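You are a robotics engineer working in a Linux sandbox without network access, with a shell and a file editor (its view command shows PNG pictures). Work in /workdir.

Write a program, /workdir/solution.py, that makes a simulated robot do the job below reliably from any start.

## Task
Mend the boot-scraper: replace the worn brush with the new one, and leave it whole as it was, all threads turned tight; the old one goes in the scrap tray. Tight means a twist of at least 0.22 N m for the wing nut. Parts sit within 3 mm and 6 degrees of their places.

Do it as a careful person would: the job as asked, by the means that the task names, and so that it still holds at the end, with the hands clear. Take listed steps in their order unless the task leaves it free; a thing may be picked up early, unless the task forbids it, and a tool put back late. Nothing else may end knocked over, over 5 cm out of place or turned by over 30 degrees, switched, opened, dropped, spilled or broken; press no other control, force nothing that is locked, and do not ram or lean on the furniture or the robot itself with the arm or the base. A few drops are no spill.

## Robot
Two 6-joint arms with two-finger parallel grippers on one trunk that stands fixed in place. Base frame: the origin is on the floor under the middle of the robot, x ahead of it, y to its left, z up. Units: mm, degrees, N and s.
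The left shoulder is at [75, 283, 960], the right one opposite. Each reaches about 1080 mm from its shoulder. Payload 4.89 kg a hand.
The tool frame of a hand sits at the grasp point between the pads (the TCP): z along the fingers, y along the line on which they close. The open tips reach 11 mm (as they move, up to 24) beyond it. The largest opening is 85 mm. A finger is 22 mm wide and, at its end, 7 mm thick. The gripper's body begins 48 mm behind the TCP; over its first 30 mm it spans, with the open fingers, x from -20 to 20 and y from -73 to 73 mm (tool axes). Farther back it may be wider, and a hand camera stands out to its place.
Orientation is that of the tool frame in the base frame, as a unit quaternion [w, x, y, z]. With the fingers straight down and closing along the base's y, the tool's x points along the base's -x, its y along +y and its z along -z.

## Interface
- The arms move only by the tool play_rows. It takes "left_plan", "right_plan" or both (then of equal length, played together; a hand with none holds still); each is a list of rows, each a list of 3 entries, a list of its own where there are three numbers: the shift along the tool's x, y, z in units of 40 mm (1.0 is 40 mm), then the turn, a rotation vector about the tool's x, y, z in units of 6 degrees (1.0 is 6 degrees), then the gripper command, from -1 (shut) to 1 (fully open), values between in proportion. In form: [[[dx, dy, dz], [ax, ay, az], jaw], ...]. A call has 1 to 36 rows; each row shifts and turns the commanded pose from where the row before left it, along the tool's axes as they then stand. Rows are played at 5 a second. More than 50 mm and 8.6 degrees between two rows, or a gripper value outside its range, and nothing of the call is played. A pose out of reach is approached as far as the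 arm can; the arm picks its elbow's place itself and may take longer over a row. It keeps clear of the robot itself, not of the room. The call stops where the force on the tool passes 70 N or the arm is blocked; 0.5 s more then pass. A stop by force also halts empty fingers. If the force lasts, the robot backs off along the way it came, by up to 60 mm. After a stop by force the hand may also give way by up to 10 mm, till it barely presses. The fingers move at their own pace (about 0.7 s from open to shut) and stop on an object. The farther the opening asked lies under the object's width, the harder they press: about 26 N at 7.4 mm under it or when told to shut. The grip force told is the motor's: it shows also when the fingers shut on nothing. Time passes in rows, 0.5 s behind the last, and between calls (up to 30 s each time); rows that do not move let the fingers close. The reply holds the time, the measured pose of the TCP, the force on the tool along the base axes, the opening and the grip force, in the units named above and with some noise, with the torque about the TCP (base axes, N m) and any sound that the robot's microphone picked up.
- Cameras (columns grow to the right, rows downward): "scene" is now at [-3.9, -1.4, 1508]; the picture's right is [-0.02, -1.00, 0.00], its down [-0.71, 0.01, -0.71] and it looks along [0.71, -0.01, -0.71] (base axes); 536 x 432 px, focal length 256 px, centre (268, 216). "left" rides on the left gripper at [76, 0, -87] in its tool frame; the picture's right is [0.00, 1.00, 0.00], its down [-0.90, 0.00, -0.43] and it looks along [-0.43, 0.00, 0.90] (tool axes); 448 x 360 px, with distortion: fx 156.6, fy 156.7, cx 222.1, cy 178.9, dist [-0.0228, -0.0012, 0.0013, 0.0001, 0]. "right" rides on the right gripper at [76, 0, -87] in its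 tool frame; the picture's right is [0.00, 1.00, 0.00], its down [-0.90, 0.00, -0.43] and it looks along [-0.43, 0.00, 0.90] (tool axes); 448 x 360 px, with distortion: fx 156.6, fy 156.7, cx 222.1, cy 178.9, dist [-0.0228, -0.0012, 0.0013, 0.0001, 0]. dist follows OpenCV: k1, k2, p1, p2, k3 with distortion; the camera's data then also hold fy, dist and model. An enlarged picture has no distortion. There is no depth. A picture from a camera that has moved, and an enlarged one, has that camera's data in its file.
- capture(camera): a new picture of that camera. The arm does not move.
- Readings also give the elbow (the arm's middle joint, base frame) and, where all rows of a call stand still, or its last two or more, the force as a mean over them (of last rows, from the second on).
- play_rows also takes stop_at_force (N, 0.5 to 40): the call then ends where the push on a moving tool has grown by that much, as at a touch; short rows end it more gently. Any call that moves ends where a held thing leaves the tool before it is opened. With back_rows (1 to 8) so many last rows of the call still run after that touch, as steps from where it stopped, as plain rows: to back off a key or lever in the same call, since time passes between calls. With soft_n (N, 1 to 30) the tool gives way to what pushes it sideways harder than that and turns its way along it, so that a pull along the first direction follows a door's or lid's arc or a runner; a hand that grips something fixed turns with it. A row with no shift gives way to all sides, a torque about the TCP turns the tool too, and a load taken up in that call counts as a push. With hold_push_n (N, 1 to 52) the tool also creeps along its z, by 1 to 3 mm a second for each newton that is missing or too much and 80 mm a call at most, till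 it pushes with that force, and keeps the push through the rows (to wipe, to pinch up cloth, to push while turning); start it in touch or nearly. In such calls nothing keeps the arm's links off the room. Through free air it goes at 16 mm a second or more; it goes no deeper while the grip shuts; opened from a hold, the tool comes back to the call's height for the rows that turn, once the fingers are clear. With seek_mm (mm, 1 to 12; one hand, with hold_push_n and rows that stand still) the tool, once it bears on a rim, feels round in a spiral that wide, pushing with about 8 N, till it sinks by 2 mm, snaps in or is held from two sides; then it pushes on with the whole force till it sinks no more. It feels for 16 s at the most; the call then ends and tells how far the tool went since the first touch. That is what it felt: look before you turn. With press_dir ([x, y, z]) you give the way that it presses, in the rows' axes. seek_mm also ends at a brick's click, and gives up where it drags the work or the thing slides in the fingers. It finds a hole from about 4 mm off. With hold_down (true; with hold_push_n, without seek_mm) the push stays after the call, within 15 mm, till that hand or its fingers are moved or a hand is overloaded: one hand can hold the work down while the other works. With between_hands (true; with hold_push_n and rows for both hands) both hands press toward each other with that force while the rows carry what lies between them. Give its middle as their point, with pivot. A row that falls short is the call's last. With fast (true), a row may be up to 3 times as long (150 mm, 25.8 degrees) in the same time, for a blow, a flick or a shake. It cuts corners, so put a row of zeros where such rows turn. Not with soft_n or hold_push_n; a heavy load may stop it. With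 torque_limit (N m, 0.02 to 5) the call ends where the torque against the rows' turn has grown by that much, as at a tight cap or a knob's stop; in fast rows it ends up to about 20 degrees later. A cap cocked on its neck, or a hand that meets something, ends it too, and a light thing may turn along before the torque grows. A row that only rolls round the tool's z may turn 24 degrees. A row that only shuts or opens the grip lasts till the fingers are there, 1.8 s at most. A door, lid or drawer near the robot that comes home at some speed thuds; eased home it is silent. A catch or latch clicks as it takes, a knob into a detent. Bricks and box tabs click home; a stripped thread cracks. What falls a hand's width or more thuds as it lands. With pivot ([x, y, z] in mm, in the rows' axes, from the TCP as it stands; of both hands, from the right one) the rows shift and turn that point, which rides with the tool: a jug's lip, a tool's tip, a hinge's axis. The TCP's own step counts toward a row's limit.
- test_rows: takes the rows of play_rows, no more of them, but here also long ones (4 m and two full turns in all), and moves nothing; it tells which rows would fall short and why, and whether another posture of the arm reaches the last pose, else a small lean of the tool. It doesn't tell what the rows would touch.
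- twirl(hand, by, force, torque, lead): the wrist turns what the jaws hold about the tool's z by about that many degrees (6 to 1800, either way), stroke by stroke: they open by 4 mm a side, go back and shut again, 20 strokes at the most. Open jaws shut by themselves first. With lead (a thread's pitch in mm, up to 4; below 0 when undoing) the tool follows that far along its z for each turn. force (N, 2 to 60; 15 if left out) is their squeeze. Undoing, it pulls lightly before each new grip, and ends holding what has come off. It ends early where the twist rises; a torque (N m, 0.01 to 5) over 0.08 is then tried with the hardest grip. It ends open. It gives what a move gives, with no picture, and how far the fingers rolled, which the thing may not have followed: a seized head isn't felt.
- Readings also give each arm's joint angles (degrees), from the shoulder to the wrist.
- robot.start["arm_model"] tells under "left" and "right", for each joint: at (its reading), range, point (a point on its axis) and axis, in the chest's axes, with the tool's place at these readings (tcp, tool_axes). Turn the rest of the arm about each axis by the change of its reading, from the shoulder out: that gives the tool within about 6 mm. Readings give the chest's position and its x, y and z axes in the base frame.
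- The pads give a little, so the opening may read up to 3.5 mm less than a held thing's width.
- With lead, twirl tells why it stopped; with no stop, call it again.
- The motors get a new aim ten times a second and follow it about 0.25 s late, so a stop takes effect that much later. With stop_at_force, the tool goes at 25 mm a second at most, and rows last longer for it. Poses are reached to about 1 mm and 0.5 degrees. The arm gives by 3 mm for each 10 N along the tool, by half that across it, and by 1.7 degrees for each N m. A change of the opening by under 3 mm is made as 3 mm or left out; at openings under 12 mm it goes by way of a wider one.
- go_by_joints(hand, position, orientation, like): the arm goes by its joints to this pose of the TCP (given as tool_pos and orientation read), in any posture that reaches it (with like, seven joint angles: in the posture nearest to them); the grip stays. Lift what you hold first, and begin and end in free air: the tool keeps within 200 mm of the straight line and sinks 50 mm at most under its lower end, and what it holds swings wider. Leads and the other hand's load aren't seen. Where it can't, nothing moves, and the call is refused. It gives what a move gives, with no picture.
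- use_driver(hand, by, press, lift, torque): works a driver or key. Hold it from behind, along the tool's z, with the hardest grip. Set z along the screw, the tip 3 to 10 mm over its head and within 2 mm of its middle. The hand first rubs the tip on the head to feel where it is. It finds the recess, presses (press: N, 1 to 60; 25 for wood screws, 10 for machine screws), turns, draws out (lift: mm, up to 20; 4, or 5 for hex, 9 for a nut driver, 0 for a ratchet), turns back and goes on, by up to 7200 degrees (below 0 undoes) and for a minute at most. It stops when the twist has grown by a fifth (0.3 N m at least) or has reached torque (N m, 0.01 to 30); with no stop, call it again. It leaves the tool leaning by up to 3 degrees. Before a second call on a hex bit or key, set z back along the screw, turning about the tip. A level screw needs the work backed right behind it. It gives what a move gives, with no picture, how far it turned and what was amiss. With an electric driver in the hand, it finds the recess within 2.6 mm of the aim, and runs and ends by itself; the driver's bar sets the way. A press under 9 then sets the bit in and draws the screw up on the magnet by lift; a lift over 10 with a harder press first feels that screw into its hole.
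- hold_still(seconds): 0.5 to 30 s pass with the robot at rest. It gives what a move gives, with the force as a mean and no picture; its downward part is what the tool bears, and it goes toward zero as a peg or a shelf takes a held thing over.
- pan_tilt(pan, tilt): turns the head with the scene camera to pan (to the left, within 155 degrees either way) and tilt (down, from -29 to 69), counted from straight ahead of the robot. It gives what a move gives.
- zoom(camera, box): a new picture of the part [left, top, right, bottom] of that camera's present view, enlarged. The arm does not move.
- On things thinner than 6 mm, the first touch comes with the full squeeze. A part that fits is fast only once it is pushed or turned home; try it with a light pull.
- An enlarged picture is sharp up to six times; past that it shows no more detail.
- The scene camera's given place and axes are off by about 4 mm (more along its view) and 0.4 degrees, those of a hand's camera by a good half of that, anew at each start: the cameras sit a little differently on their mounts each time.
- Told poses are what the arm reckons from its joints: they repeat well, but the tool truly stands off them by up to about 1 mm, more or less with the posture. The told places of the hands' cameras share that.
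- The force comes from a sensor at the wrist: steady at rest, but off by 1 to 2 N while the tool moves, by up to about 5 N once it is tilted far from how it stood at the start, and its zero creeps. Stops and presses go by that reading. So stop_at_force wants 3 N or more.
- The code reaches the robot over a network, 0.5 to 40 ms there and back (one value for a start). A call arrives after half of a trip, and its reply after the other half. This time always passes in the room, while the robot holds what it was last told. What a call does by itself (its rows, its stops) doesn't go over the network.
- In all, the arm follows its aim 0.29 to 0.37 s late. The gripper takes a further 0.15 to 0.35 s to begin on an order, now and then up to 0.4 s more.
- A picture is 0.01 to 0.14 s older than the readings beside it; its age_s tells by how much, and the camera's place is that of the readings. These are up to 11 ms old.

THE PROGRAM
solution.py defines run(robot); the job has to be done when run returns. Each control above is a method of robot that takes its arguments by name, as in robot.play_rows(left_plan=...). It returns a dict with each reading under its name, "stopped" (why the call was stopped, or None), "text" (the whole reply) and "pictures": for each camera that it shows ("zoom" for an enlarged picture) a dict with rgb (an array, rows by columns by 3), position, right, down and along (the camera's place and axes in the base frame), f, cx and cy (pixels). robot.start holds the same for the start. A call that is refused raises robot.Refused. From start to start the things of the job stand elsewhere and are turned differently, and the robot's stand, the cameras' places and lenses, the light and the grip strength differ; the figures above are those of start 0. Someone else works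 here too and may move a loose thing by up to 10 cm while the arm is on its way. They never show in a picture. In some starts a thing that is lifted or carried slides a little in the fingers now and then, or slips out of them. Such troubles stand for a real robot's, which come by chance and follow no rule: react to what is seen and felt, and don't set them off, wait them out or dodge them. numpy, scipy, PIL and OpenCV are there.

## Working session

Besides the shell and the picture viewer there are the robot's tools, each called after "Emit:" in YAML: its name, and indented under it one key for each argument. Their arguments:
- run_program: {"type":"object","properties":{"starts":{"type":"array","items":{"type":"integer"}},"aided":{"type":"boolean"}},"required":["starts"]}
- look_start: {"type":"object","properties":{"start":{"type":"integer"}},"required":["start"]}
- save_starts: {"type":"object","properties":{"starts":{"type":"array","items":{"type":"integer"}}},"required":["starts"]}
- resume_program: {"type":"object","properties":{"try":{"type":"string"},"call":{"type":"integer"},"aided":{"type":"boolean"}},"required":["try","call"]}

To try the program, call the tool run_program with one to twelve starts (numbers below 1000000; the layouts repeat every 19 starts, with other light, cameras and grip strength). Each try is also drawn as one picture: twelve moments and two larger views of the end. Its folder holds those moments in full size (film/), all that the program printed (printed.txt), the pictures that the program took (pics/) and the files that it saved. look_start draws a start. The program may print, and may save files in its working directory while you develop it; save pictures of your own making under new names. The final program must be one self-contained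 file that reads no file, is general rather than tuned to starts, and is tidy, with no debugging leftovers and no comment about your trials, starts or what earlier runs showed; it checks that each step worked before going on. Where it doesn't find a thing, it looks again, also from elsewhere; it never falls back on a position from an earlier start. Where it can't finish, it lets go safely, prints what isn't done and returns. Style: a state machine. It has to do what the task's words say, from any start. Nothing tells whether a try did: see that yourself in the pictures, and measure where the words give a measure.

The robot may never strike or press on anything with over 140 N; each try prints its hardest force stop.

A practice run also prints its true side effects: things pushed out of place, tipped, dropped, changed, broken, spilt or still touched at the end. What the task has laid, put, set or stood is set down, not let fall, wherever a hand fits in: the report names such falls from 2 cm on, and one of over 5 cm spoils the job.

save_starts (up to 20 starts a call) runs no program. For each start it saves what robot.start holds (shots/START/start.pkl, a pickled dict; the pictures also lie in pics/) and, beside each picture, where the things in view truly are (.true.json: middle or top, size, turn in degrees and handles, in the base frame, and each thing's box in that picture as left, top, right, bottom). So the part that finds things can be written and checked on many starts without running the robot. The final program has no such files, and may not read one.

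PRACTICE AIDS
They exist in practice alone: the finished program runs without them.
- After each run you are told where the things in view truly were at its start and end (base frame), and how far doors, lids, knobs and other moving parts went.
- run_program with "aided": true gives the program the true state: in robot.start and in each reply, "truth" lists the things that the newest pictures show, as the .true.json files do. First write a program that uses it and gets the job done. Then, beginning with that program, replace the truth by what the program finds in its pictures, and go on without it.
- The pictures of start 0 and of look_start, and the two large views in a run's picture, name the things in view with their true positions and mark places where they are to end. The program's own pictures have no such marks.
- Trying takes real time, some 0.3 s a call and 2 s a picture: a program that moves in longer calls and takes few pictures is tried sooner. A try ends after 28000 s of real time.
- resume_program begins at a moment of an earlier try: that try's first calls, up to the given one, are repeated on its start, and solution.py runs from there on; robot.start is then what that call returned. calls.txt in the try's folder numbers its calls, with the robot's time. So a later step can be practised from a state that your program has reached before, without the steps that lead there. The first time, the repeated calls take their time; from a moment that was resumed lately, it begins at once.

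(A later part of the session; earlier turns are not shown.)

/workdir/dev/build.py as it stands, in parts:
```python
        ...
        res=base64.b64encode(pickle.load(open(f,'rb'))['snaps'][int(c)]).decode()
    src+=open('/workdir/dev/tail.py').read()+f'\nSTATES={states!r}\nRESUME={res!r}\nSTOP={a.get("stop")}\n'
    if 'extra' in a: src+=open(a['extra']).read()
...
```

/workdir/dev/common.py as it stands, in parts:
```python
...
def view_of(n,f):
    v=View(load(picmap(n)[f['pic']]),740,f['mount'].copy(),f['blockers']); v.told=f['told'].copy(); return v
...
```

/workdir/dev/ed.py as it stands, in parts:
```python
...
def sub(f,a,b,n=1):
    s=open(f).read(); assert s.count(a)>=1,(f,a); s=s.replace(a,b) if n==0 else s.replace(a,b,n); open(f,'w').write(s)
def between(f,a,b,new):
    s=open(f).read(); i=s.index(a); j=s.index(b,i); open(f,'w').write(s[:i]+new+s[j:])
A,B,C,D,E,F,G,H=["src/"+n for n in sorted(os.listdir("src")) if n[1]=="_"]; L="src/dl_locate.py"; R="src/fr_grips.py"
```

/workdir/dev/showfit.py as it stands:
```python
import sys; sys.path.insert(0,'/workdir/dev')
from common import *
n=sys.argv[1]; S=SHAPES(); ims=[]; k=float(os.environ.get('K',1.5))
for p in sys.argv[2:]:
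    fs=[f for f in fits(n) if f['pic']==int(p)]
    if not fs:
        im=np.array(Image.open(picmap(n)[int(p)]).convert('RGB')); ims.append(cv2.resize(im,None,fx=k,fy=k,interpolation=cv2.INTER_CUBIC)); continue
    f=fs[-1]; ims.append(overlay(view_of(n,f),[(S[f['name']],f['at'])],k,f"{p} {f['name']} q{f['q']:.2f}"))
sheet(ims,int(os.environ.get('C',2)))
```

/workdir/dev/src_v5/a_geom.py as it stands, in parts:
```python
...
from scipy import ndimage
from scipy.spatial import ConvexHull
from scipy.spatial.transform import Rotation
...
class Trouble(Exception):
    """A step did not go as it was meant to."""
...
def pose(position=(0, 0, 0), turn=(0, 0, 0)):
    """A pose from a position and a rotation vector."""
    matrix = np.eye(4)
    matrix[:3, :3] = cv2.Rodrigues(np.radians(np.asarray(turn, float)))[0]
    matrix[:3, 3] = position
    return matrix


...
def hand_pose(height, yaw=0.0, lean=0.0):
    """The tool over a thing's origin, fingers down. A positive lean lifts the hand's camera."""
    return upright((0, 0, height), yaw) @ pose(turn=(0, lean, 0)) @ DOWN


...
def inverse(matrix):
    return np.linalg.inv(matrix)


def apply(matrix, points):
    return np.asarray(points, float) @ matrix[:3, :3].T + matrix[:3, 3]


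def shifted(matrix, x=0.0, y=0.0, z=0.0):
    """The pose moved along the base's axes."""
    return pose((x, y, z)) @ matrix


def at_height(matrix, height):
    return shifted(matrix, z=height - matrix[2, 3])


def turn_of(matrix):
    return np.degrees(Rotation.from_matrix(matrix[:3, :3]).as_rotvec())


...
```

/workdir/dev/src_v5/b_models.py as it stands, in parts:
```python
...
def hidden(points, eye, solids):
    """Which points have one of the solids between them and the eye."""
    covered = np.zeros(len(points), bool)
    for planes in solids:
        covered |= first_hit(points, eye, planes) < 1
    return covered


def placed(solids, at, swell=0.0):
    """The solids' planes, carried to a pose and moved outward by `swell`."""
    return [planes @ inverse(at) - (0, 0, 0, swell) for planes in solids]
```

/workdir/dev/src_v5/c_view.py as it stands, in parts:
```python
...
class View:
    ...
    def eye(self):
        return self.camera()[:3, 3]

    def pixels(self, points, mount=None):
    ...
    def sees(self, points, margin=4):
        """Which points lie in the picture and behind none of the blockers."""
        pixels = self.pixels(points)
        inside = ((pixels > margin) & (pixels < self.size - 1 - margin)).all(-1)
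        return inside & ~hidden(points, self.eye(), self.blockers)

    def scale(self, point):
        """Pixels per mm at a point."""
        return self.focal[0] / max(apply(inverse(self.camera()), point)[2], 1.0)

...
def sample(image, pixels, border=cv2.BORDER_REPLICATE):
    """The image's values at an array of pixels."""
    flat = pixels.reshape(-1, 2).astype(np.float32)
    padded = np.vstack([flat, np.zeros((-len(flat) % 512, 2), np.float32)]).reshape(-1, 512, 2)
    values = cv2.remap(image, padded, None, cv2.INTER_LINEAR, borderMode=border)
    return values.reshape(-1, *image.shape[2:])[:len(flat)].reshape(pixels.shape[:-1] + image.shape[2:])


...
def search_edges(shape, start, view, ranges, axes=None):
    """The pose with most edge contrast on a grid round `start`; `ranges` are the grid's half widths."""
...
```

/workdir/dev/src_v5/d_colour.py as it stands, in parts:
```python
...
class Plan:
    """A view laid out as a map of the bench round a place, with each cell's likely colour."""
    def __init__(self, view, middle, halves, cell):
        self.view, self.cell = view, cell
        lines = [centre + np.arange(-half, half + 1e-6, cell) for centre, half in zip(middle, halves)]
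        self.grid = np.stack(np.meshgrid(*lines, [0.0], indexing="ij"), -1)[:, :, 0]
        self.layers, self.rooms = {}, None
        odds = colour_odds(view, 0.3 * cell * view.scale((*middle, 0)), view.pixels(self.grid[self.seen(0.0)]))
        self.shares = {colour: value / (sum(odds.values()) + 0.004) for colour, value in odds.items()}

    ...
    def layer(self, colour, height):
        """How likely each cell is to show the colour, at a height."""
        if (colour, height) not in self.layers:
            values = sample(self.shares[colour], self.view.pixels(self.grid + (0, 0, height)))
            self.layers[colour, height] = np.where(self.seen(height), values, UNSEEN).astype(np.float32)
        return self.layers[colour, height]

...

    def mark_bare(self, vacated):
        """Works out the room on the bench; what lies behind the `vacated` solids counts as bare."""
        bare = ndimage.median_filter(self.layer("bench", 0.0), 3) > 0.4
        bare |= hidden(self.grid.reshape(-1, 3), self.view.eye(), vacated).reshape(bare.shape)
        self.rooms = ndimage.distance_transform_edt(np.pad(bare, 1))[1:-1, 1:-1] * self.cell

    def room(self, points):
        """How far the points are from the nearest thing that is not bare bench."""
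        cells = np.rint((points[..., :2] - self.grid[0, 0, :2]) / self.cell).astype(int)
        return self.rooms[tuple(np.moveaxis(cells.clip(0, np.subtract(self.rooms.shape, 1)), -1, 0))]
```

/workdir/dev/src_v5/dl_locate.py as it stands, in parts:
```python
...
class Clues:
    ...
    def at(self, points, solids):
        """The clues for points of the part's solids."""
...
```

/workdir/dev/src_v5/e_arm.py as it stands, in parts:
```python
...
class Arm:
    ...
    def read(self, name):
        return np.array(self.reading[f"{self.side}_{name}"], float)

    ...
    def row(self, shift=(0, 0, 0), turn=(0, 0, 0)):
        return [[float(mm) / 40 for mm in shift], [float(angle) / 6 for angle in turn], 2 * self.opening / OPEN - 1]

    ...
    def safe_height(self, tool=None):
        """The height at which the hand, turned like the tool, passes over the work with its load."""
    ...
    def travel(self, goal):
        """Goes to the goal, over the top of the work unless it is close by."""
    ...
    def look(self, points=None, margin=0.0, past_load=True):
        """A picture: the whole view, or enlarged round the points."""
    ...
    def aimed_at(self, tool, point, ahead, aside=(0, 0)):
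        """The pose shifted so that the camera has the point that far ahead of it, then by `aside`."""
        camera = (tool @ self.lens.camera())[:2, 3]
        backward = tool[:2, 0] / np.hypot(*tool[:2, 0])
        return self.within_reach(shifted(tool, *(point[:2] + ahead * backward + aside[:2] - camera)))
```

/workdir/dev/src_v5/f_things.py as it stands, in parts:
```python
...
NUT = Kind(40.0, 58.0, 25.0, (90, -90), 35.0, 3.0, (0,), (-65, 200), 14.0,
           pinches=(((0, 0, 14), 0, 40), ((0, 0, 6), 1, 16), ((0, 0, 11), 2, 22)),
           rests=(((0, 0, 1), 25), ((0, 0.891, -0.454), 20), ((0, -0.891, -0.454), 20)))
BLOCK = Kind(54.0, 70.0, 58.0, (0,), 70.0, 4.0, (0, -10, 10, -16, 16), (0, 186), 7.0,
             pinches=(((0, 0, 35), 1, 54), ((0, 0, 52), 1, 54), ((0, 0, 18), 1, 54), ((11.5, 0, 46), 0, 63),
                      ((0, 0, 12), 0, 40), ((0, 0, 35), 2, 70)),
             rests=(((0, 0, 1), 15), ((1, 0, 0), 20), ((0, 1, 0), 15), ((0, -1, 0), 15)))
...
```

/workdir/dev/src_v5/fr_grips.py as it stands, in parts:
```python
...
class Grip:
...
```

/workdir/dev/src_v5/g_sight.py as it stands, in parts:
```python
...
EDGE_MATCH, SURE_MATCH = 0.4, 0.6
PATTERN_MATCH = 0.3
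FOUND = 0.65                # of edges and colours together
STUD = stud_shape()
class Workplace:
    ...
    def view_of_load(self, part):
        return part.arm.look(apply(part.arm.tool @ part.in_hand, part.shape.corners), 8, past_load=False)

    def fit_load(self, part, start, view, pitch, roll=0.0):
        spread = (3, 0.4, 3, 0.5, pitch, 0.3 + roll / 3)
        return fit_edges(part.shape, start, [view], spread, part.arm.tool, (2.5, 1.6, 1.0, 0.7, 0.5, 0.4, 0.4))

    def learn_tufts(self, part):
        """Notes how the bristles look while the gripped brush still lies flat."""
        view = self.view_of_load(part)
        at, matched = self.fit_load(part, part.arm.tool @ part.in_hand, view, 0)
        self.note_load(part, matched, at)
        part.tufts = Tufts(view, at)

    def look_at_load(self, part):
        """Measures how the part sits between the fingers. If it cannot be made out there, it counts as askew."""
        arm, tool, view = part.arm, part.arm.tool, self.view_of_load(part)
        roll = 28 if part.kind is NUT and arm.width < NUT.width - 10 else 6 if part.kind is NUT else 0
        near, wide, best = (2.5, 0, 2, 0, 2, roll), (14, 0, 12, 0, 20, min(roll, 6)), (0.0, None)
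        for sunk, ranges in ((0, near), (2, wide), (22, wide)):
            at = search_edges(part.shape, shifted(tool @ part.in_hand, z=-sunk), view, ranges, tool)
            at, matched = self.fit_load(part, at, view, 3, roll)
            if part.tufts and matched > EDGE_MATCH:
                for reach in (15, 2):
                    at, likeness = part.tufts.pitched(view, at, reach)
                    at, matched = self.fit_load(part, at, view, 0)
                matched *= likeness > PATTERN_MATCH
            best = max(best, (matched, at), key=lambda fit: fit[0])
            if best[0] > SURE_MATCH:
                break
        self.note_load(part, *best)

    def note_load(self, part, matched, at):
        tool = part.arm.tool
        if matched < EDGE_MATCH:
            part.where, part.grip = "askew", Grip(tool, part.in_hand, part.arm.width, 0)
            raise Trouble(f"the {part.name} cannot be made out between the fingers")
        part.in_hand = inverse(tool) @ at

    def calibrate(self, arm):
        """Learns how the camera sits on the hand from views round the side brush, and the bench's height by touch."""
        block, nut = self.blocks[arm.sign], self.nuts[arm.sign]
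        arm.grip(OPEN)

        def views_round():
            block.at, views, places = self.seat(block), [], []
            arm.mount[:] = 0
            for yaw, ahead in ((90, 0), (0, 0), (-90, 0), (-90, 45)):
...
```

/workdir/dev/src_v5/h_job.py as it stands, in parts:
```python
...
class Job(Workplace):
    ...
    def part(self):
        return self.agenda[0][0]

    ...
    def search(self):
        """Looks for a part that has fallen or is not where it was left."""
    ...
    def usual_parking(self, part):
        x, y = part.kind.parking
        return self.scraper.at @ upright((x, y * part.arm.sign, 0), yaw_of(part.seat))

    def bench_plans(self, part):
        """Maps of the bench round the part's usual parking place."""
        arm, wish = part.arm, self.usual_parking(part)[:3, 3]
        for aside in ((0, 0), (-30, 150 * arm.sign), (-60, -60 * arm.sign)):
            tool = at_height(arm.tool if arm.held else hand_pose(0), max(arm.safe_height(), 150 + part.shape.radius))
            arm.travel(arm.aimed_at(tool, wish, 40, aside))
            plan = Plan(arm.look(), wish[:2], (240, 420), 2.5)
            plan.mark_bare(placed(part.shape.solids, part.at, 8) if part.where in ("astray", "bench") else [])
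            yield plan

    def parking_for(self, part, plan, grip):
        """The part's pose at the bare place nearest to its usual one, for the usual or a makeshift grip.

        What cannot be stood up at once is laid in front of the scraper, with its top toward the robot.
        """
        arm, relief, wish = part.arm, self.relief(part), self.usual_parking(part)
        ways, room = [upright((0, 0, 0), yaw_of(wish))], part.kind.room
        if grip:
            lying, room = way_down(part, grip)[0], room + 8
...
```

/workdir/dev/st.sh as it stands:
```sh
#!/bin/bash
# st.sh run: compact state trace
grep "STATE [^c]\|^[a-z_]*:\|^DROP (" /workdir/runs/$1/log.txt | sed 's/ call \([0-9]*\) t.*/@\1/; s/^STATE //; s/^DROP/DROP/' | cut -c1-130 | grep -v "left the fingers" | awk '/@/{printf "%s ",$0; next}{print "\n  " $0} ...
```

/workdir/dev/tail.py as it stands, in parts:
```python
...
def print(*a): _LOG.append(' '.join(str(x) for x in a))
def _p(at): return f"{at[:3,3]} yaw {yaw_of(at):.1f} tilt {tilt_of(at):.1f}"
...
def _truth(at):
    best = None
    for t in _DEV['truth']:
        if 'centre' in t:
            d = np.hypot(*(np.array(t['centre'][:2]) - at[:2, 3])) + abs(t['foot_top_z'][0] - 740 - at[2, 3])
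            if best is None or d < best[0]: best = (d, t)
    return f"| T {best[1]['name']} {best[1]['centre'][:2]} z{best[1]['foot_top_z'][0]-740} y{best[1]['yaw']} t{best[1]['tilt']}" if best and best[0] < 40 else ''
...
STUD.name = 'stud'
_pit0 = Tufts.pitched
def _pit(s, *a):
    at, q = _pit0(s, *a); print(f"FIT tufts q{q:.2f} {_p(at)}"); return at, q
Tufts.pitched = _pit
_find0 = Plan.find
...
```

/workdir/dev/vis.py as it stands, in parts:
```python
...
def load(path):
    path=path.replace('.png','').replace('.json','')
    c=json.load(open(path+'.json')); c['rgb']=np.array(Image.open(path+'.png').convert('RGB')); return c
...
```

```bash
cd /workdir && grep -c "FIT tufts" runs/01[5678]*/log.txt; grep -m3 -B1 -A1 "FIT tufts" runs/018_start7/log.txt | cut -c1-160; cat > dev/t20.py <<'EOF'
import sys; sys.path.insert(0,'/workdir/dev')
from common import *
from scipy.optimize import minimize
import re
class Tufts:
    def __init__(self, view, at):
        near = np.sign(apply(inverse(at), view.eye())[0])
        self.grid = np.stack(np.meshgrid(near * np.arange(-10.0, 75), np.arange(-21.0, 22), [41.0]), -1).reshape(-1,3)
        self.middle = pose(self.grid.mean(0))
        self.known = sample(self.pattern(view, at), view.pixels(apply(at, self.grid)))
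        self.known /= np.mean(self.known**2)

    def pattern(self, view, at):
        blur = 4 * view.scale(apply(at, self.middle[:3,3]))
        values = view.smooth.sum(-1)
        values -= cv2.GaussianBlur(values, (0, 0), blur)
        return values / np.sqrt(cv2.GaussianBlur(values * values, (0, 0), blur) + 0.1)

    def follow(self, view, start, reach):
        pattern = self.pattern(view, start)
        def moved(x, z, pitch):
            return start @ self.middle @ pose((x,0,z),(0,pitch,0)) @ inverse(self.middle)
        def likeness(points, every=1):
            return (sample(pattern, view.pixels(points), cv2.BORDER_CONSTANT) * self.known[::every]).mean(-1)
        along = np.arange(-reach, reach+.1, 1.0)
        tries = list(itertools.product(np.arange(-1.5*reach, reach/2+.1, 2), np.arange(-reach, reach+.1, 2)))
        scores = np.array([likeness(apply(moved(0,*t), self.grid[::7]) + along[:,None,None]*start[:3,0], 7) for t in tries])
        i,j = np.unravel_index(scores.argmax(), scores.shape)
        x0=np.array([along[j],*tries[i]])
        fit = minimize(lambda v: -likeness(apply(moved(*v), self.grid)), x0, method='Nelder-Mead', options=dict(initial_simplex=x0+np.vstack([np.zeros(3),np.eye(3)]),xatol=.02,fatol=1e-4))
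        return moved(*fit.x), -fit.fun
eps=pickle.load(open('/workdir/dev/eps.pkl','rb')); rng=np.random.default_rng(1)
for n,es in eps.items():
    for ep in es:
        f=ep[0]['f']; T=Tufts(view_of(n,f),f['at']); ref=inverse(f['told'])@f['at']; row=[]
        for d in ep[1:]:
            g=d['f']; v=view_of(n,g); st=g['told']@ref
            t=time.process_time(); at,q=T.follow(v,st,2); t1=time.process_time()-t
            if q<.6: at,q=T.follow(v,st,20)
            off=st@pose((rng.uniform(-10,10),0,rng.uniform(-3,16)),(0,rng.uniform(-12,12),0))
            t=time.process_time(); a2,q2=T.follow(v,off,20); t2=time.process_time()-t
            dl=inverse(st)@at; do=inverse(st)@g['at']
            m=re.search(r'T (new|worn) brush \[(.*), (.*)\] z(\S+) y\S+ t(\d+)',d['line'])
            low=apply(at,[(x,0,0) for x in(-125,125)])[:,2].min()
            row.append(f"{d['pic']} q{q:.2f} {dl[0,3]:.1f},{dl[2,3]:.1f},{turn_of(dl)[1]:.1f} ({do[0,3]:.1f},{do[2,3]:.1f},{turn_of(do)[1]:.1f})"+(f" e{low-float(m[4]):.1f}" if m else '')+(' WIDE-BAD %.2f'%q2 if np.linalg.norm(a2[:3,3]-at[:3,3])>.6 else ''))
        print(n,ep[0]['name'],'%.2f %.2fs'%(t1,t2),' | '.join(row))
EOF
OMP_NUM_THREADS=1 python3 dev/t20.py
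```

```text
runs/015_start0/log.txt:0
runs/016_start0/log.txt:12
runs/017_start1/log.txt:30
runs/017_start2/log.txt:24
runs/017_start3/log.txt:12
runs/017_start4/log.txt:32
runs/017_start5/log.txt:24
runs/017_start6/log.txt:24
runs/018_start10/log.txt:8
runs/018_start13/log.txt:0
runs/018_start14/log.txt:0
runs/018_start7/log.txt:8
runs/018_start8/log.txt:0
runs/018_start9/log.txt:8
FIT pic270 worn q0.81 [684.34  -0.39  60.28] yaw -90.3 tilt 1.1 | T worn brush [684.0, 0.0] z57.0 y-90.0 t0
FIT tufts q0.88 [684.33  -0.69  58.45] yaw -90.3 tilt 0.2
FIT pic270 worn q0.78 [684.33  -0.72  58.54] yaw -90.3 tilt 0.2 | T worn brush [684.0, 0.0] z57.0 y-90.0 t0
FIT tufts q0.88 [684.33  -0.71  58.6 ] yaw -90.3 tilt 0.2
FIT pic270 worn q0.79 [684.33  -0.71  58.6 ] yaw -90.3 tilt 0.2 | T worn brush [684.0, 0.0] z57.0 y-90.0 t0
--
FIT pic272 worn q0.85 [684.14  -0.6  104.69] yaw -90.2 tilt 0.7 | T worn brush [684.0, 0.0] z103.0 y-90.0 t0
FIT tufts q0.72 [684.14  -0.53 105.15] yaw -90.2 tilt 0.9
FIT pic272 worn q0.86 [684.18  -0.51 105.23] yaw -90.1 tilt 0.9 | T worn brush [684.0, 0.0] z103.0 y-90.0 t0
019_start11 dark 0.02 0.41s 273 q0.92 0.0,0.0,0.0 (0.1,-0.0,-0.1) e-0.5 | 275 q0.88 -0.0,-0.0,0.0 (0.3,0.5,0.5) e-0.5 | 277 q0.84 -0.1,-0.1,0.2 (0.3,0.4,0.4) e0.2 | 278 q0.83 -0.3,-0.1,0.3 (0.3,0.6,0.6) e0.4 | 282 q0.75 0.1,0.0,-0.0 (0.2,0.7,0.8) e0.1 | 284 q0.77 0.1,-0.1,-0.1 (0.2,0.2,0.2) e0.2
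019_start11 gold 0.02 0.41s 309 q0.94 0.1,-0.1,-0.2 (0.1,-0.1,0.1) e-0.5 | 312 q0.93 0.2,-0.1,-0.3 (0.1,-0.1,0.0) e-0.5 | 315 q0.93 0.1,-0.0,-0.2 (0.0,-0.0,0.0) e-0.2 | 317 q0.92 0.1,-0.1,-0.3 (-0.3,0.4,-0.0) e-0.8 | 319 q0.93 0.1,-0.1,-0.2 (-0.4,0.5,-0.0) e-0.8
019_start12 dark 0.02 0.39s 284 q0.97 0.2,-0.2,-0.2 (0.0,-0.1,0.1) e1.2 | 286 q0.93 -0.1,-0.1,0.1 (-0.1,0.2,0.5) e1.3 | 288 q0.89 -0.1,-0.1,0.2 (0.1,0.2,0.6) e1.2 | 289 q0.90 -0.3,-0.1,0.4 (0.1,0.4,0.6) e1.7 | 293 q0.59 -0.2,-3.1,0.1 (-0.0,-2.3,1.0) e1.8 | 295 q0.62 -0.2,-3.1,0.1 (-0.0,-3.0,0.3) e1.1
019_start12 gold 0.02 0.40s 350 q0.90 -0.0,-0.0,0.0 (-0.0,-0.4,-0.5) e0.1 | 353 q0.88 0.0,-0.1,-0.1 (-0.1,-0.5,-0.6) e-0.8 | 356 q0.89 -0.1,0.0,-0.1 (-0.1,-0.4,-0.8) e-0.6 | 358 q0.89 -0.0,-0.0,-0.2 (0.1,-0.8,-1.2) e-0.1 | 360 q0.89 0.0,-0.1,-0.2 (0.1,-0.6,-1.1) e-0.1
019_start15 dark 0.02 0.39s 273 q0.96 -0.1,-0.0,0.1 (0.0,0.2,0.3) e0.5 | 275 q0.90 -0.3,-0.1,0.3 (-0.0,0.2,0.3) e1.4 | 277 q0.88 -0.3,0.0,0.4 (0.2,0.7,1.2) e1.0 | 278 q0.87 -0.3,0.0,0.4 (0.2,0.7,1.1) e1.0 | 282 q0.76 0.3,-0.1,-0.1 (0.2,1.1,1.2) e0.4 | 284 q0.80 -0.1,0.1,0.1 (0.1,0.3,0.2) e0.8
019_start15 gold 0.02 0.41s 309 q0.93 -0.0,-0.1,-0.0 (0.0,-0.1,0.0) e-0.8 | 312 q0.94 0.0,-0.1,0.0 (0.1,-0.1,0.0) e-0.8 | 315 q0.94 0.0,-0.1,-0.2 (0.1,-0.1,-0.3) e-0.9 | 317 q0.92 0.0,-0.0,-0.2 (-0.0,-0.4,-0.8) e-0.5 | 319 q0.93 -0.0,0.0,-0.1 (0.0,-0.4,-0.8) e-0.1
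019_start3 dark 0.02 0.42s 285 q0.91 -0.0,-0.2,-0.1 (-0.0,-0.1,-0.2) e0.0 | 287 q0.88 -0.2,-0.2,0.2 (0.1,0.0,0.0) e-0.4 | 289 q0.86 -0.4,-0.0,0.4 (0.3,-0.1,0.1) e-0.3 | 290 q0.85 -0.2,-0.2,0.1 (0.2,-0.1,0.1) e0.1 | 294 q0.82 0.5,-0.2,-0.5 (0.4,-0.2,0.3) e-0.7 | 296 q0.84 0.5,-0.2,-0.7 (0.1,-0.2,-0.1) e-0.6
019_start3 gold 0.02 0.41s 381 q0.96 0.1,0.0,-0.1 (-0.2,-0.0,-0.1) e-0.6 | 384 q0.96 -0.0,0.1,0.0 (-0.5,0.9,0.1) e-0.5 | 401 q0.94 -0.0,0.0,-0.0 (-0.4,1.0,0.2) e-1.1 | 416 q0.95 -0.0,-0.1,-0.1 (0.0,0.0,-0.0) e-2.0 | 431 q0.94 -0.1,-0.0,-0.0 (0.5,-1.0,-0.2) e-0.8 | 446 q0.95 -0.1,-0.1,-0.1 (0.0,-0.1,-0.1) e-0.4
020_start16 dark 0.02 0.41s 283 q0.94 -0.0,0.1,0.1 (-0.0,0.1,0.2) e0.7 | 285 q0.88 -0.1,-0.1,0.1 (0.3,0.4,0.6) e0.0 | 287 q0.85 -0.2,0.1,0.3 (0.3,0.7,0.9) e2.1
020_start16 dark 0.02 0.40s 417 q0.85 -0.2,-4.0,-0.2 (-0.4,-3.9,-0.0) e-0.8 | 419 q0.84 -0.0,-4.0,-0.5 (-0.4,-4.7,0.8) e-1.0
020_start16 gold 0.02 0.40s 441 q0.95 0.0,-0.0,0.0 (0.1,-0.2,0.2) e1.0
020_start16 gold 0.02 0.41s 550 q0.96 0.0,-0.1,-0.1 (-0.0,0.1,0.2) e0.1 | 554 q0.96 -0.1,-0.1,0.0 (-0.1,-0.1,-0.0) e0.5 | 557 q0.96 0.1,-0.1,-0.3 (-0.0,-0.1,-0.2) e0.2 | 560 q0.96 0.0,-0.1,-0.1 (-0.0,-0.2,-0.3) e0.1 | 562 q0.96 -0.1,-0.0,1.0 (-0.4,-0.7,0.3) e0.7 | 564 q0.95 -0.1,-0.0,0.7 (-0.4,-0.9,-0.1) e-0.2
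020_start17 dark 0.02 0.40s 434 q0.99 -0.1,-0.1,0.1 (0.2,0.4,0.3) e0.0 | 436 q0.92 -0.1,-0.1,0.1 (0.4,0.4,0.6) e1.5 | 438 q0.89 -0.2,-0.1,0.2 (0.3,0.5,0.7) e1.0
020_start17 dark 0.02 0.41s 519 q0.92 0.1,-0.1,-0.1 (-0.1,-0.6,-0.7) e0.3 | 532 q0.87 0.5,-6.3,-0.4 (-0.2,-7.0,-0.6) e-1.0 | 545 q0.87 0.4,-6.3,-0.2 (-0.2,-6.8,-0.5) e-0.3 | 558 q0.87 0.4,-6.3,-0.2 (-0.2,-6.8,-0.5) e-0.2 | 571 q0.87 0.4,-6.3,-0.3 (-0.2,-6.8,-0.5) e-0.1 | 584 q0.87 0.3,-6.3,-0.2 (-0.2,-6.8,-0.5) e0.3 | 597 q0.87 0.3,-6.3,-0.2 (-0.2,-6.9,-0.5) e-0.5
020_start3 dark 0.02 0.41s 447 q0.92 -0.1,-0.1,0.1 (0.1,-0.1,-0.0) e0.2 | 449 q0.90 0.2,-0.1,-0.2 (0.3,-0.1,0.0) e-0.2 | 451 q0.85 -0.1,-0.2,0.1 (0.4,-0.0,0.3) e0.3 | 455 q0.81 0.3,0.0,-0.2 (0.5,-0.1,0.3) e-0.0 | 457 q0.84 0.3,-0.2,-0.4 (0.3,-0.1,-0.0) e-0.3
020_start3 gold 0.02 0.41s 540 q0.97 0.1,0.1,-0.2 (-0.1,0.3,0.1) e-0.2 | 545 q0.93 -0.0,0.1,0.0 (0.5,-1.1,-0.4) e0.6 | 548 q0.94 0.1,-0.1,-0.1 (0.2,-0.2,-0.1) e-0.0 | 551 q0.93 0.0,0.0,-0.0 (-0.2,0.5,0.1) e0.1 | 553 q0.93 0.2,-0.1,-0.2 (-0.4,1.1,0.2) e0.3 | 555 q0.93 0.0,0.0,0.0 (-1.2,3.1,0.9) e-0.6 | 557 q0.93 0.1,-0.1,-0.1 (-0.7,1.9,0.5) e-0.8
021_start17 dark 0.02 0.40s 388 q0.96 -0.0,-0.0,0.0 (0.2,0.5,0.4) e1.0 | 390 q0.92 -0.1,0.1,0.1 (0.2,0.9,0.9) e0.1 | 392 q0.88 -0.1,-0.1,0.1 (0.3,1.1,1.1) e-0.7 | 396 q0.67 0.4,-4.7,-0.5 (0.2,-3.7,0.9) e-1.7 | 398 q0.70 0.5,-4.9,-0.6 (0.2,-4.6,0.0) e-1.6
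021_start17 gold 0.02 0.40s 420 q0.93 0.0,-0.0,-0.1 (0.1,-0.3,0.3) e-0.2
021_start17 gold 0.02 0.40s 518 q0.94 -0.0,-0.1,0.1 (0.1,-0.1,0.0) e-0.4 | 522 q0.92 -0.0,0.0,0.0 (0.1,-0.2,0.1) e-0.9 | 525 q0.92 -0.1,0.0,0.4 (-0.0,-0.3,0.7) e0.3 | 528 q0.91 -0.3,0.0,1.6 (-0.1,-0.1,1.8) e-0.8 | 531 q0.88 -0.4,0.3,2.9 (-0.3,0.2,2.9) e-0.3 | 534 q0.88 -0.5,0.3,2.9 (-0.3,0.2,2.9) e0.1 | 536 q0.87 -0.5,0.3,3.0 (-0.1,-0.4,3.4) e0.7 | 538 q0.88 -0.3,0.4,2.8 (-0.3,-0.1,3.4) e0.4
021_start18 dark 0.02 0.38s 376 q0.93 -0.1,-0.0,0.1 (0.0,0.0,0.0) e0.6 | 378 q0.85 -0.1,-0.1,0.1 (0.1,0.5,0.7) e0.6 | 380 q0.80 -0.2,-0.1,0.1 (0.1,0.3,0.2) e0.4 | 384 q0.77 0.2,-0.2,-0.2 (0.4,0.5,0.7) e-0.7 | 386 q0.80 0.2,-0.2,-0.2 (0.2,-0.1,-0.0) e-0.4
021_start18 gold 0.02 0.39s 408 q0.93 -0.0,0.0,0.1 (-0.0,-0.1,-0.0) e-0.6 | 412 q0.93 0.0,-0.0,-0.0 (-0.0,-0.0,-0.0) e-0.3 | 415 q0.93 -0.1,-0.0,-0.0 (-0.0,0.0,-0.0) e-1.0 | 418 q0.93 0.1,-0.0,-0.1 (-0.0,-0.1,-0.1) e-0.7 | 420 q0.93 0.1,0.0,0.0 (-0.1,-0.3,-0.2) e0.4 | 422 q0.93 0.1,0.0,0.0 (-0.1,-0.4,-0.4) e0.5
021_start19 dark 0.02 0.38s 398 q0.98 0.0,-0.1,-0.1 (0.0,0.1,0.1) e0.1 | 400 q0.95 -0.1,-0.1,0.0 (0.2,0.3,0.4) e0.0 | 402 q0.90 -0.3,0.0,0.3 (0.2,0.4,0.5) e1.3
021_start20 dark 0.02 0.37s 358 q0.95 -0.0,-0.1,0.0 (0.1,0.0,0.1) e0.9 | 360 q0.91 -0.4,0.0,0.4 (0.2,0.3,0.4) e-0.4
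021_start20 dark 0.02 0.39s 388 q0.95 -0.2,0.0,0.2 (0.2,0.4,0.4) e0.5 | 390 q0.90 -0.2,-0.1,0.2 (0.3,0.7,0.6) e0.3 | 392 q0.87 -0.2,-0.1,0.2 (0.3,0.7,0.6) e0.8 | 396 q0.57 0.3,0.1,-0.2 (0.3,1.3,1.3) e0.3 | 398 q0.61 0.6,-0.0,-0.5 (0.2,0.5,0.4) e-1.2
021_start20 gold 0.02 0.40s 453 q0.95 -0.2,-0.2,0.1 (0.0,-0.0,0.1) e-1.1 | 457 q0.93 0.1,0.0,0.0 (-0.0,-0.1,0.0) e1.1 | 460 q0.93 0.1,0.0,-0.0 (-0.0,-0.2,-0.1) e0.4 | 463 q0.93 -0.0,-0.0,0.1 (-0.0,-0.0,-0.0) e0.3 | 465 q0.94 0.1,-0.0,0.0 (-0.2,-0.6,-0.5) e0.7 | 467 q0.94 -0.0,-0.0,0.0 (-0.3,-0.8,-0.6) e-0.6
021_start21 dark 0.02 0.38s 401 q0.94 -0.0,-0.0,0.1 (0.1,0.3,0.4) e0.7 | 403 q0.88 -0.1,0.1,0.1 (0.1,0.6,0.9) e0.4 | 405 q0.85 -0.3,0.2,0.4 (0.2,0.7,1.0) e1.4 | 409 q0.72 0.2,-0.0,-0.1 (0.4,1.5,1.9) e-0.8 | 411 q0.77 0.3,-0.2,-0.2 (-0.1,-0.1,-0.0) e-1.2
021_start21 gold 0.02 0.41s 433 q0.96 -0.0,0.0,0.0 (-0.0,0.1,0.3) e-0.3 | 437 q0.94 -0.0,0.0,0.0 (-0.0,-0.0,0.0) e0.2 | 440 q0.95 -0.1,0.1,0.1 (-0.0,-0.0,-0.1) e-0.6 | 443 q0.94 0.0,-0.1,-0.1 (0.0,-0.1,-0.1) e-0.1 | 445 q0.94 -0.0,-0.1,-0.0 (-0.1,-0.5,-0.5) e-0.6 | 447 q0.94 0.0,-0.0,-0.0 (1.7,2.4,1.1) e-0.3 | 450 q0.93 -0.0,-0.1,0.0 (-0.3,-0.6,-0.6) e-0.2 | 453 q0.94 -0.0,0.1,0.1 (7.4,-15.7,-9.1)
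```

```bash
cd /workdir && cat dev/ed.py; K=1.2 C=3 python3 dev/showfit.py 021_start21 456 458 460
```

```text
import os; os.chdir('/workdir')
def sub(f,a,b,n=1):
    s=open(f).read(); assert s.count(a)>=1,(f,a); s=s.replace(a,b) if n==0 else s.replace(a,b,n); open(f,'w').write(s)
def between(f,a,b,new):
    s=open(f).read(); i=s.index(a); j=s.index(b,i); open(f,'w').write(s[:i]+new+s[j:])
A,B,C,D,E,F,G,H=["src/"+n for n in sorted(os.listdir("src")) if n[1]=="_"]; L="src/dl_locate.py"; R="src/fr_grips.py"
```

View /workdir/pics/m.png

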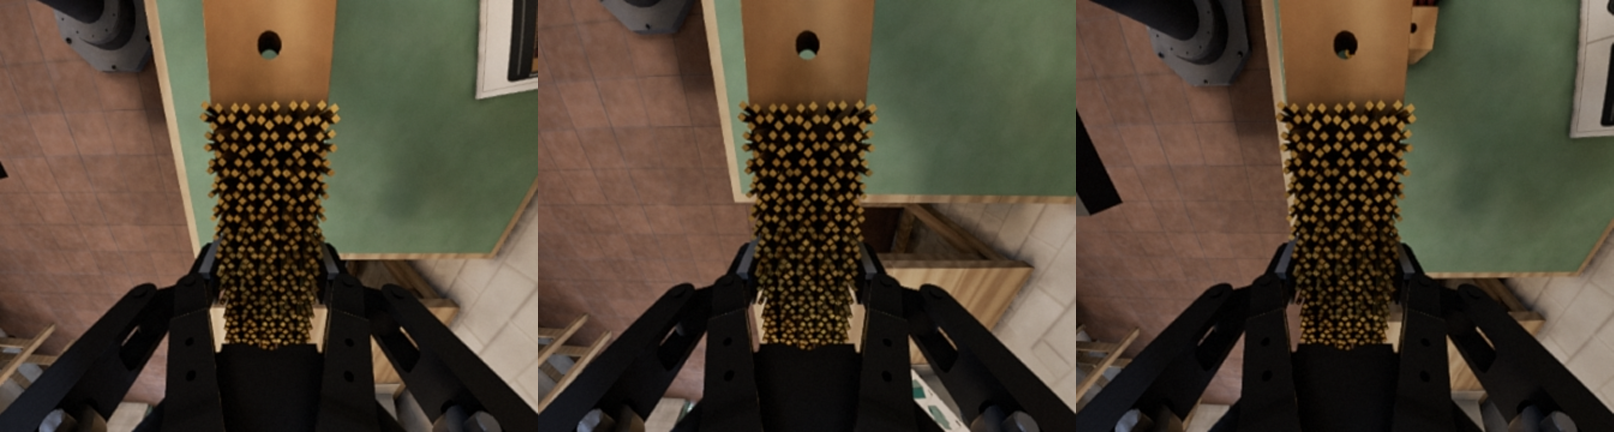

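```bash
cd /workdir && cat > /tmp/e.py <<'EOF'
import sys; sys.path.insert(0,'/workdir/dev')
from ed import *
s=open(C).read(); i=s.index('class Tufts:')
s=s[:i]+'''class Tufts:
    """The pattern of a brush's tufts, on the half that the hand's camera sees."""

    def __init__(self, view, at):
        near = np.sign(apply(inverse(at), view.eye())[0])
        self.grid = np.array(list(itertools.product(near * np.arange(-10.0, 75), np.arange(-21.0, 22), [41.0])))
        self.middle = pose(self.grid.mean(0))
        self.known = sample(self.pattern(view, at), view.pixels(apply(at, self.grid)))
        self.known /= np.mean(self.known ** 2)

    def pattern(self, view, at):
        """The picture with its brightness and contrast evened out."""
        blur, values = 4 * view.scale((at @ self.middle)[:3, 3]), view.smooth.sum(-1)
        values -= cv2.GaussianBlur(values, (0, 0), blur)
        return values / np.sqrt(cv2.GaussianBlur(values * values, (0, 0), blur) + 0.1)

    def follow(self, view, start):
        """The brush shifted and tipped between the pads until the pattern matches, and how well it does."""
        pattern = self.pattern(view, start)

        def moved(along, up, pitch):
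            return start @ self.middle @ pose((along, 0, up), (0, pitch, 0)) @ inverse(self.middle)

        def likeness(points, known):
            return (sample(pattern, view.pixels(points), cv2.BORDER_CONSTANT) * known).mean(-1)

        alongs, others = np.arange(-20.0, 21), list(itertools.product(range(-30, 11, 2), range(-20, 21, 2)))
        scores = np.array([likeness(apply(moved(0, *other), self.grid[::7]) + alongs[:, None, None] * start[:3, 0],
                                    self.known[::7]) for other in others])
        other, along = np.unravel_index(scores.argmax(), scores.shape)
        simplex = (alongs[along], *others[other]) + np.eye(4, 3)
        fit = minimize(lambda move: -likeness(apply(moved(*move), self.grid), self.known), simplex[-1],
                       method="Nelder-Mead", options={"initial_simplex": simplex, "xatol": 0.02})
        return moved(*fit.x), -fit.fun


'''
open(C,'w').write(s)
sub(A,'from scipy.spatial import ConvexHull','from scipy.optimize import minimize\nfrom scipy.spatial import ConvexHull')
sub(G,'PATTERN_MATCH = 0.3\n','')
between(G,'    def learn_tufts','    def calibrate','''    def learn_tufts(self, part):
        """Notes how the bristles look while the gripped brush still lies flat."""
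        view = self.view_of_load(part)
        at, matched = self.fit_load(part, part.arm.tool @ part.in_hand, view, 0)
        self.note_load(part, at, matched)
        part.tufts = Tufts(view, at)

    def look_at_load(self, part):
        """Measures how the part sits between the fingers. If it cannot be made out there, it counts as askew."""
        view, start = self.view_of_load(part), part.arm.tool @ part.in_hand
        self.note_load(part, *(part.tufts.follow(view, start) if part.tufts else self.find_load(part, view, start)))

    def find_load(self, part, view, start):
        """Searches for a held nut or side brush by its edges: where it was, then where it may have slid."""
        roll = 0 if part.kind is BLOCK else 28 if part.arm.width < NUT.width - 10 else 6
        near, wide, fits = (2.5, 0, 2, 0, 2, roll), (14, 0, 12, 0, 20, min(roll, 6)), []
        for sunk, ranges in ((0, near), (2, wide), (22, wide)):
            at = search_edges(part.shape, shifted(start, z=-sunk), view, ranges, part.arm.tool)
            fits.append(self.fit_load(part, at, view, 3, roll))
            if fits[-1][1] > SURE_MATCH:
                break
        return max(fits, key=lambda fit: fit[1])

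    def note_load(self, part, at, matched):
        tool = part.arm.tool
        if matched < EDGE_MATCH:
            part.where, part.grip = "askew", Grip(tool, part.in_hand, part.arm.width, 0)
            raise Trouble(f"the {part.name} cannot be made out between the fingers")
        part.in_hand = inverse(tool) @ at

''')
between(D,'    def mark_bare','    def room','''    def mark_bare(self, vacated, before=None):
        """Works out the room on the bench. What lies behind the `vacated` solids counts as bare,
        and so does what was bare in the map `before`."""
        self.bare = ndimage.median_filter(self.layer("bench", 0.0), 3) > 0.4
        self.bare |= hidden(self.grid.reshape(-1, 3), self.view.eye(), vacated).reshape(self.bare.shape)
        if before:
            self.bare |= before.bare
        self.rooms = ndimage.distance_transform_edt(np.pad(self.bare, 1))[1:-1, 1:-1] * self.cell

''')
sub(D,'self.layers, self.rooms = {}, None','self.layers, self.bare, self.rooms = {}, None, None')
between(H,'    def bench_plans','    def parking_for','''    def bench_plans(self, part):
        """Maps of the bench round the part's usual parking place, each adding a view from elsewhere."""
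        arm, wish, plan = part.arm, self.usual_parking(part)[:3, 3], None
        vacated = placed(part.shape.solids, part.at, 8) if part.where in ("astray", "bench") else []
        for aside in ((0, 0), (-140, 0), (-30, -230 * arm.sign), (-30, 100 * arm.sign)):
            tool = arm.tool if arm.held else hand_pose(150 + part.shape.radius)
            arm.travel(arm.aimed_at(at_height(tool, max(arm.safe_height(), tool[2, 3])), wish, 40, aside))
            plan, before = Plan(arm.look(), wish[:2], (240, 420), 2.5), plan
            plan.mark_bare(vacated, before)
            yield plan

''')
sub('dev/tail.py','''_pit0 = Tufts.pitched''','''_pit0 = Tufts.follow''')
sub('dev/tail.py','''print(f"FIT tufts q{q:.2f} {_p(at)}"); return at, q
Tufts.pitched = _pit''','''print(f"FIT tufts pic{a[0].pic} q{q:.2f} {_p(at)} {_truth(at)}"); return at, q
Tufts.follow = _pit''')
EOF
python3 /tmp/e.py && tail -5 src/c_view.py && cat > dev/t21.py <<'EOF'
import sys; sys.path.insert(0,'/workdir/dev')
from common import *
eps=pickle.load(open('/workdir/dev/eps.pkl','rb')); E=[(n,ep) for n,es in eps.items() for ep in es]; rng=np.random.default_rng(0)
for n,ep in E[::3]:
    f=ep[0]['f']; T=Tufts(view_of(n,f),f['at']); ref=inverse(f['told'])@f['at']
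    g=ep[-1]['f']; v=view_of(n,g); at,q=T.follow(v,g['told']@ref)
    out=[]
    for k in range(3):   # false matches: rolled or shifted across
        at2,q2=T.follow(v,at@[pose((0,8,0)),pose(turn=(20,0,0)),pose(turn=(0,0,12))][k]); out.append(round(q2,2))
    print(n,ep[0]['name'],round(q,2),out)
EOF
OMP_NUM_THREADS=1 python3 dev/t21.py
```

```text
        fit = minimize(lambda move: -likeness(apply(moved(*move), self.grid), self.known), simplex[-1],
                       method="Nelder-Mead", options={"initial_simplex": simplex, "xatol": 0.02})
        return moved(*fit.x), -fit.fun


019_start11 dark 0.77 [np.float64(0.1), np.float64(0.15), np.float64(0.15)]
019_start12 gold 0.89 [np.float64(0.08), np.float64(0.1), np.float64(0.09)]
019_start3 dark 0.84 [np.float64(0.01), np.float64(0.08), np.float64(0.12)]
020_start16 dark 0.84 [np.float64(0.09), np.float64(0.14), np.float64(0.12)]
020_start17 dark 0.89 [np.float64(0.13), np.float64(0.22), np.float64(0.1)]
020_start3 gold 0.93 [np.float64(0.11), np.float64(0.18), np.float64(0.07)]
021_start17 gold 0.88 [np.float64(0.11), np.float64(0.09), np.float64(0.07)]
021_start19 dark 0.9 [np.float64(0.15), np.float64(0.22), np.float64(0.11)]
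021_start20 gold 0.94 [np.float64(0.09), np.float64(0.1), np.float64(0.12)]
```

```bash
cd /workdir && dev/st.sh 021_start19 | tail -22; grep -n "STATE" runs/021_start19/log.txt | tail -60 | head -24
```

```text
survey@0 learn_camera@4 unscrew lay_down@86 
  DROP ('left wing nut', 'bench') at [786.11 292.42  60.7 ] yaw 0.1 tilt 0.1
S@92 TA@106 SR@114 S@122 TA@136 SR@144 S@153 learn_camera@169 unscrew lay_down@249 
  DROP ('right wing nut', 'bench') at [773.09 -91.1   49.38] yaw -0.5 tilt 0.8
S@259 TA@273 SR@281 S@285 TA@298 SR@306 S@314 pick_up@330 lay_down@341 pick_up@358 lay_down@369 pick_up@382 lay_down@402 
  DROP ('worn brush', 'tray') at [786.38 114.53 114.74] yaw -90.0 tilt 0.0
S@406 TA@436 
  TA: the fingers met something beside the worn brush
S@444 TA@456 draw_out@462 S@468 TA@487 draw_out@493 S@499 TA@518 draw_out@524 S@530 TA@549 draw_out@555 S@561 TA@580 draw_out@586 S@591 TA@610 draw_out@616 S@621 TA@640 draw_out@646 give_up@652 

397:STATE search call 314 t568.5 right wing nut>bench cpu 31
417:STATE choose call 328 t583.9 right wing nut>bench cpu 35
418:STATE find_parking call 328 t583.9 right side brush>bench cpu 35
420:STATE choose call 330 t587.5 right side brush>bench cpu 35
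421:STATE pick_up call 330 t587.5 right side brush>bench cpu 35
433:STATE choose call 341 t605.2 right side brush>bench cpu 35
434:STATE lay_down call 341 t605.2 right side brush>bench cpu 35
448:STATE choose call 354 t623.8 right side brush>bench cpu 36
451:STATE find_parking call 356 t628.2 left side brush>bench cpu 36
453:STATE choose call 358 t631.3 left side brush>bench cpu 36
454:STATE pick_up call 358 t631.3 left side brush>bench cpu 36
466:STATE choose call 369 t648.9 left side brush>bench cpu 36
467:STATE lay_down call 369 t648.9 left side brush>bench cpu 36
481:STATE choose call 382 t667.4 left side brush>bench cpu 36
482:STATE pick_up call 382 t667.4 worn brush>tray cpu 36
515:STATE choose call 402 t695.3 worn brush>tray cpu 37
516:STATE lay_down call 402 t695.3 worn brush>tray cpu 37
521:STATE recover call 404 t698.1 worn brush>tray cpu 37
524:STATE choose call 406 t700.6 worn brush>tray cpu 37
525:STATE search call 406 t700.6 worn brush>tray cpu 37
569:STATE choose call 436 t741.8 worn brush>tray cpu 42
570:STATE take_anyhow call 436 t741.8 worn brush>tray cpu 42
577:STATE recover call 442 t769.9 worn brush>tray cpu 57
580:STATE choose call 444 t773.8 worn brush>tray cpu 57
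```

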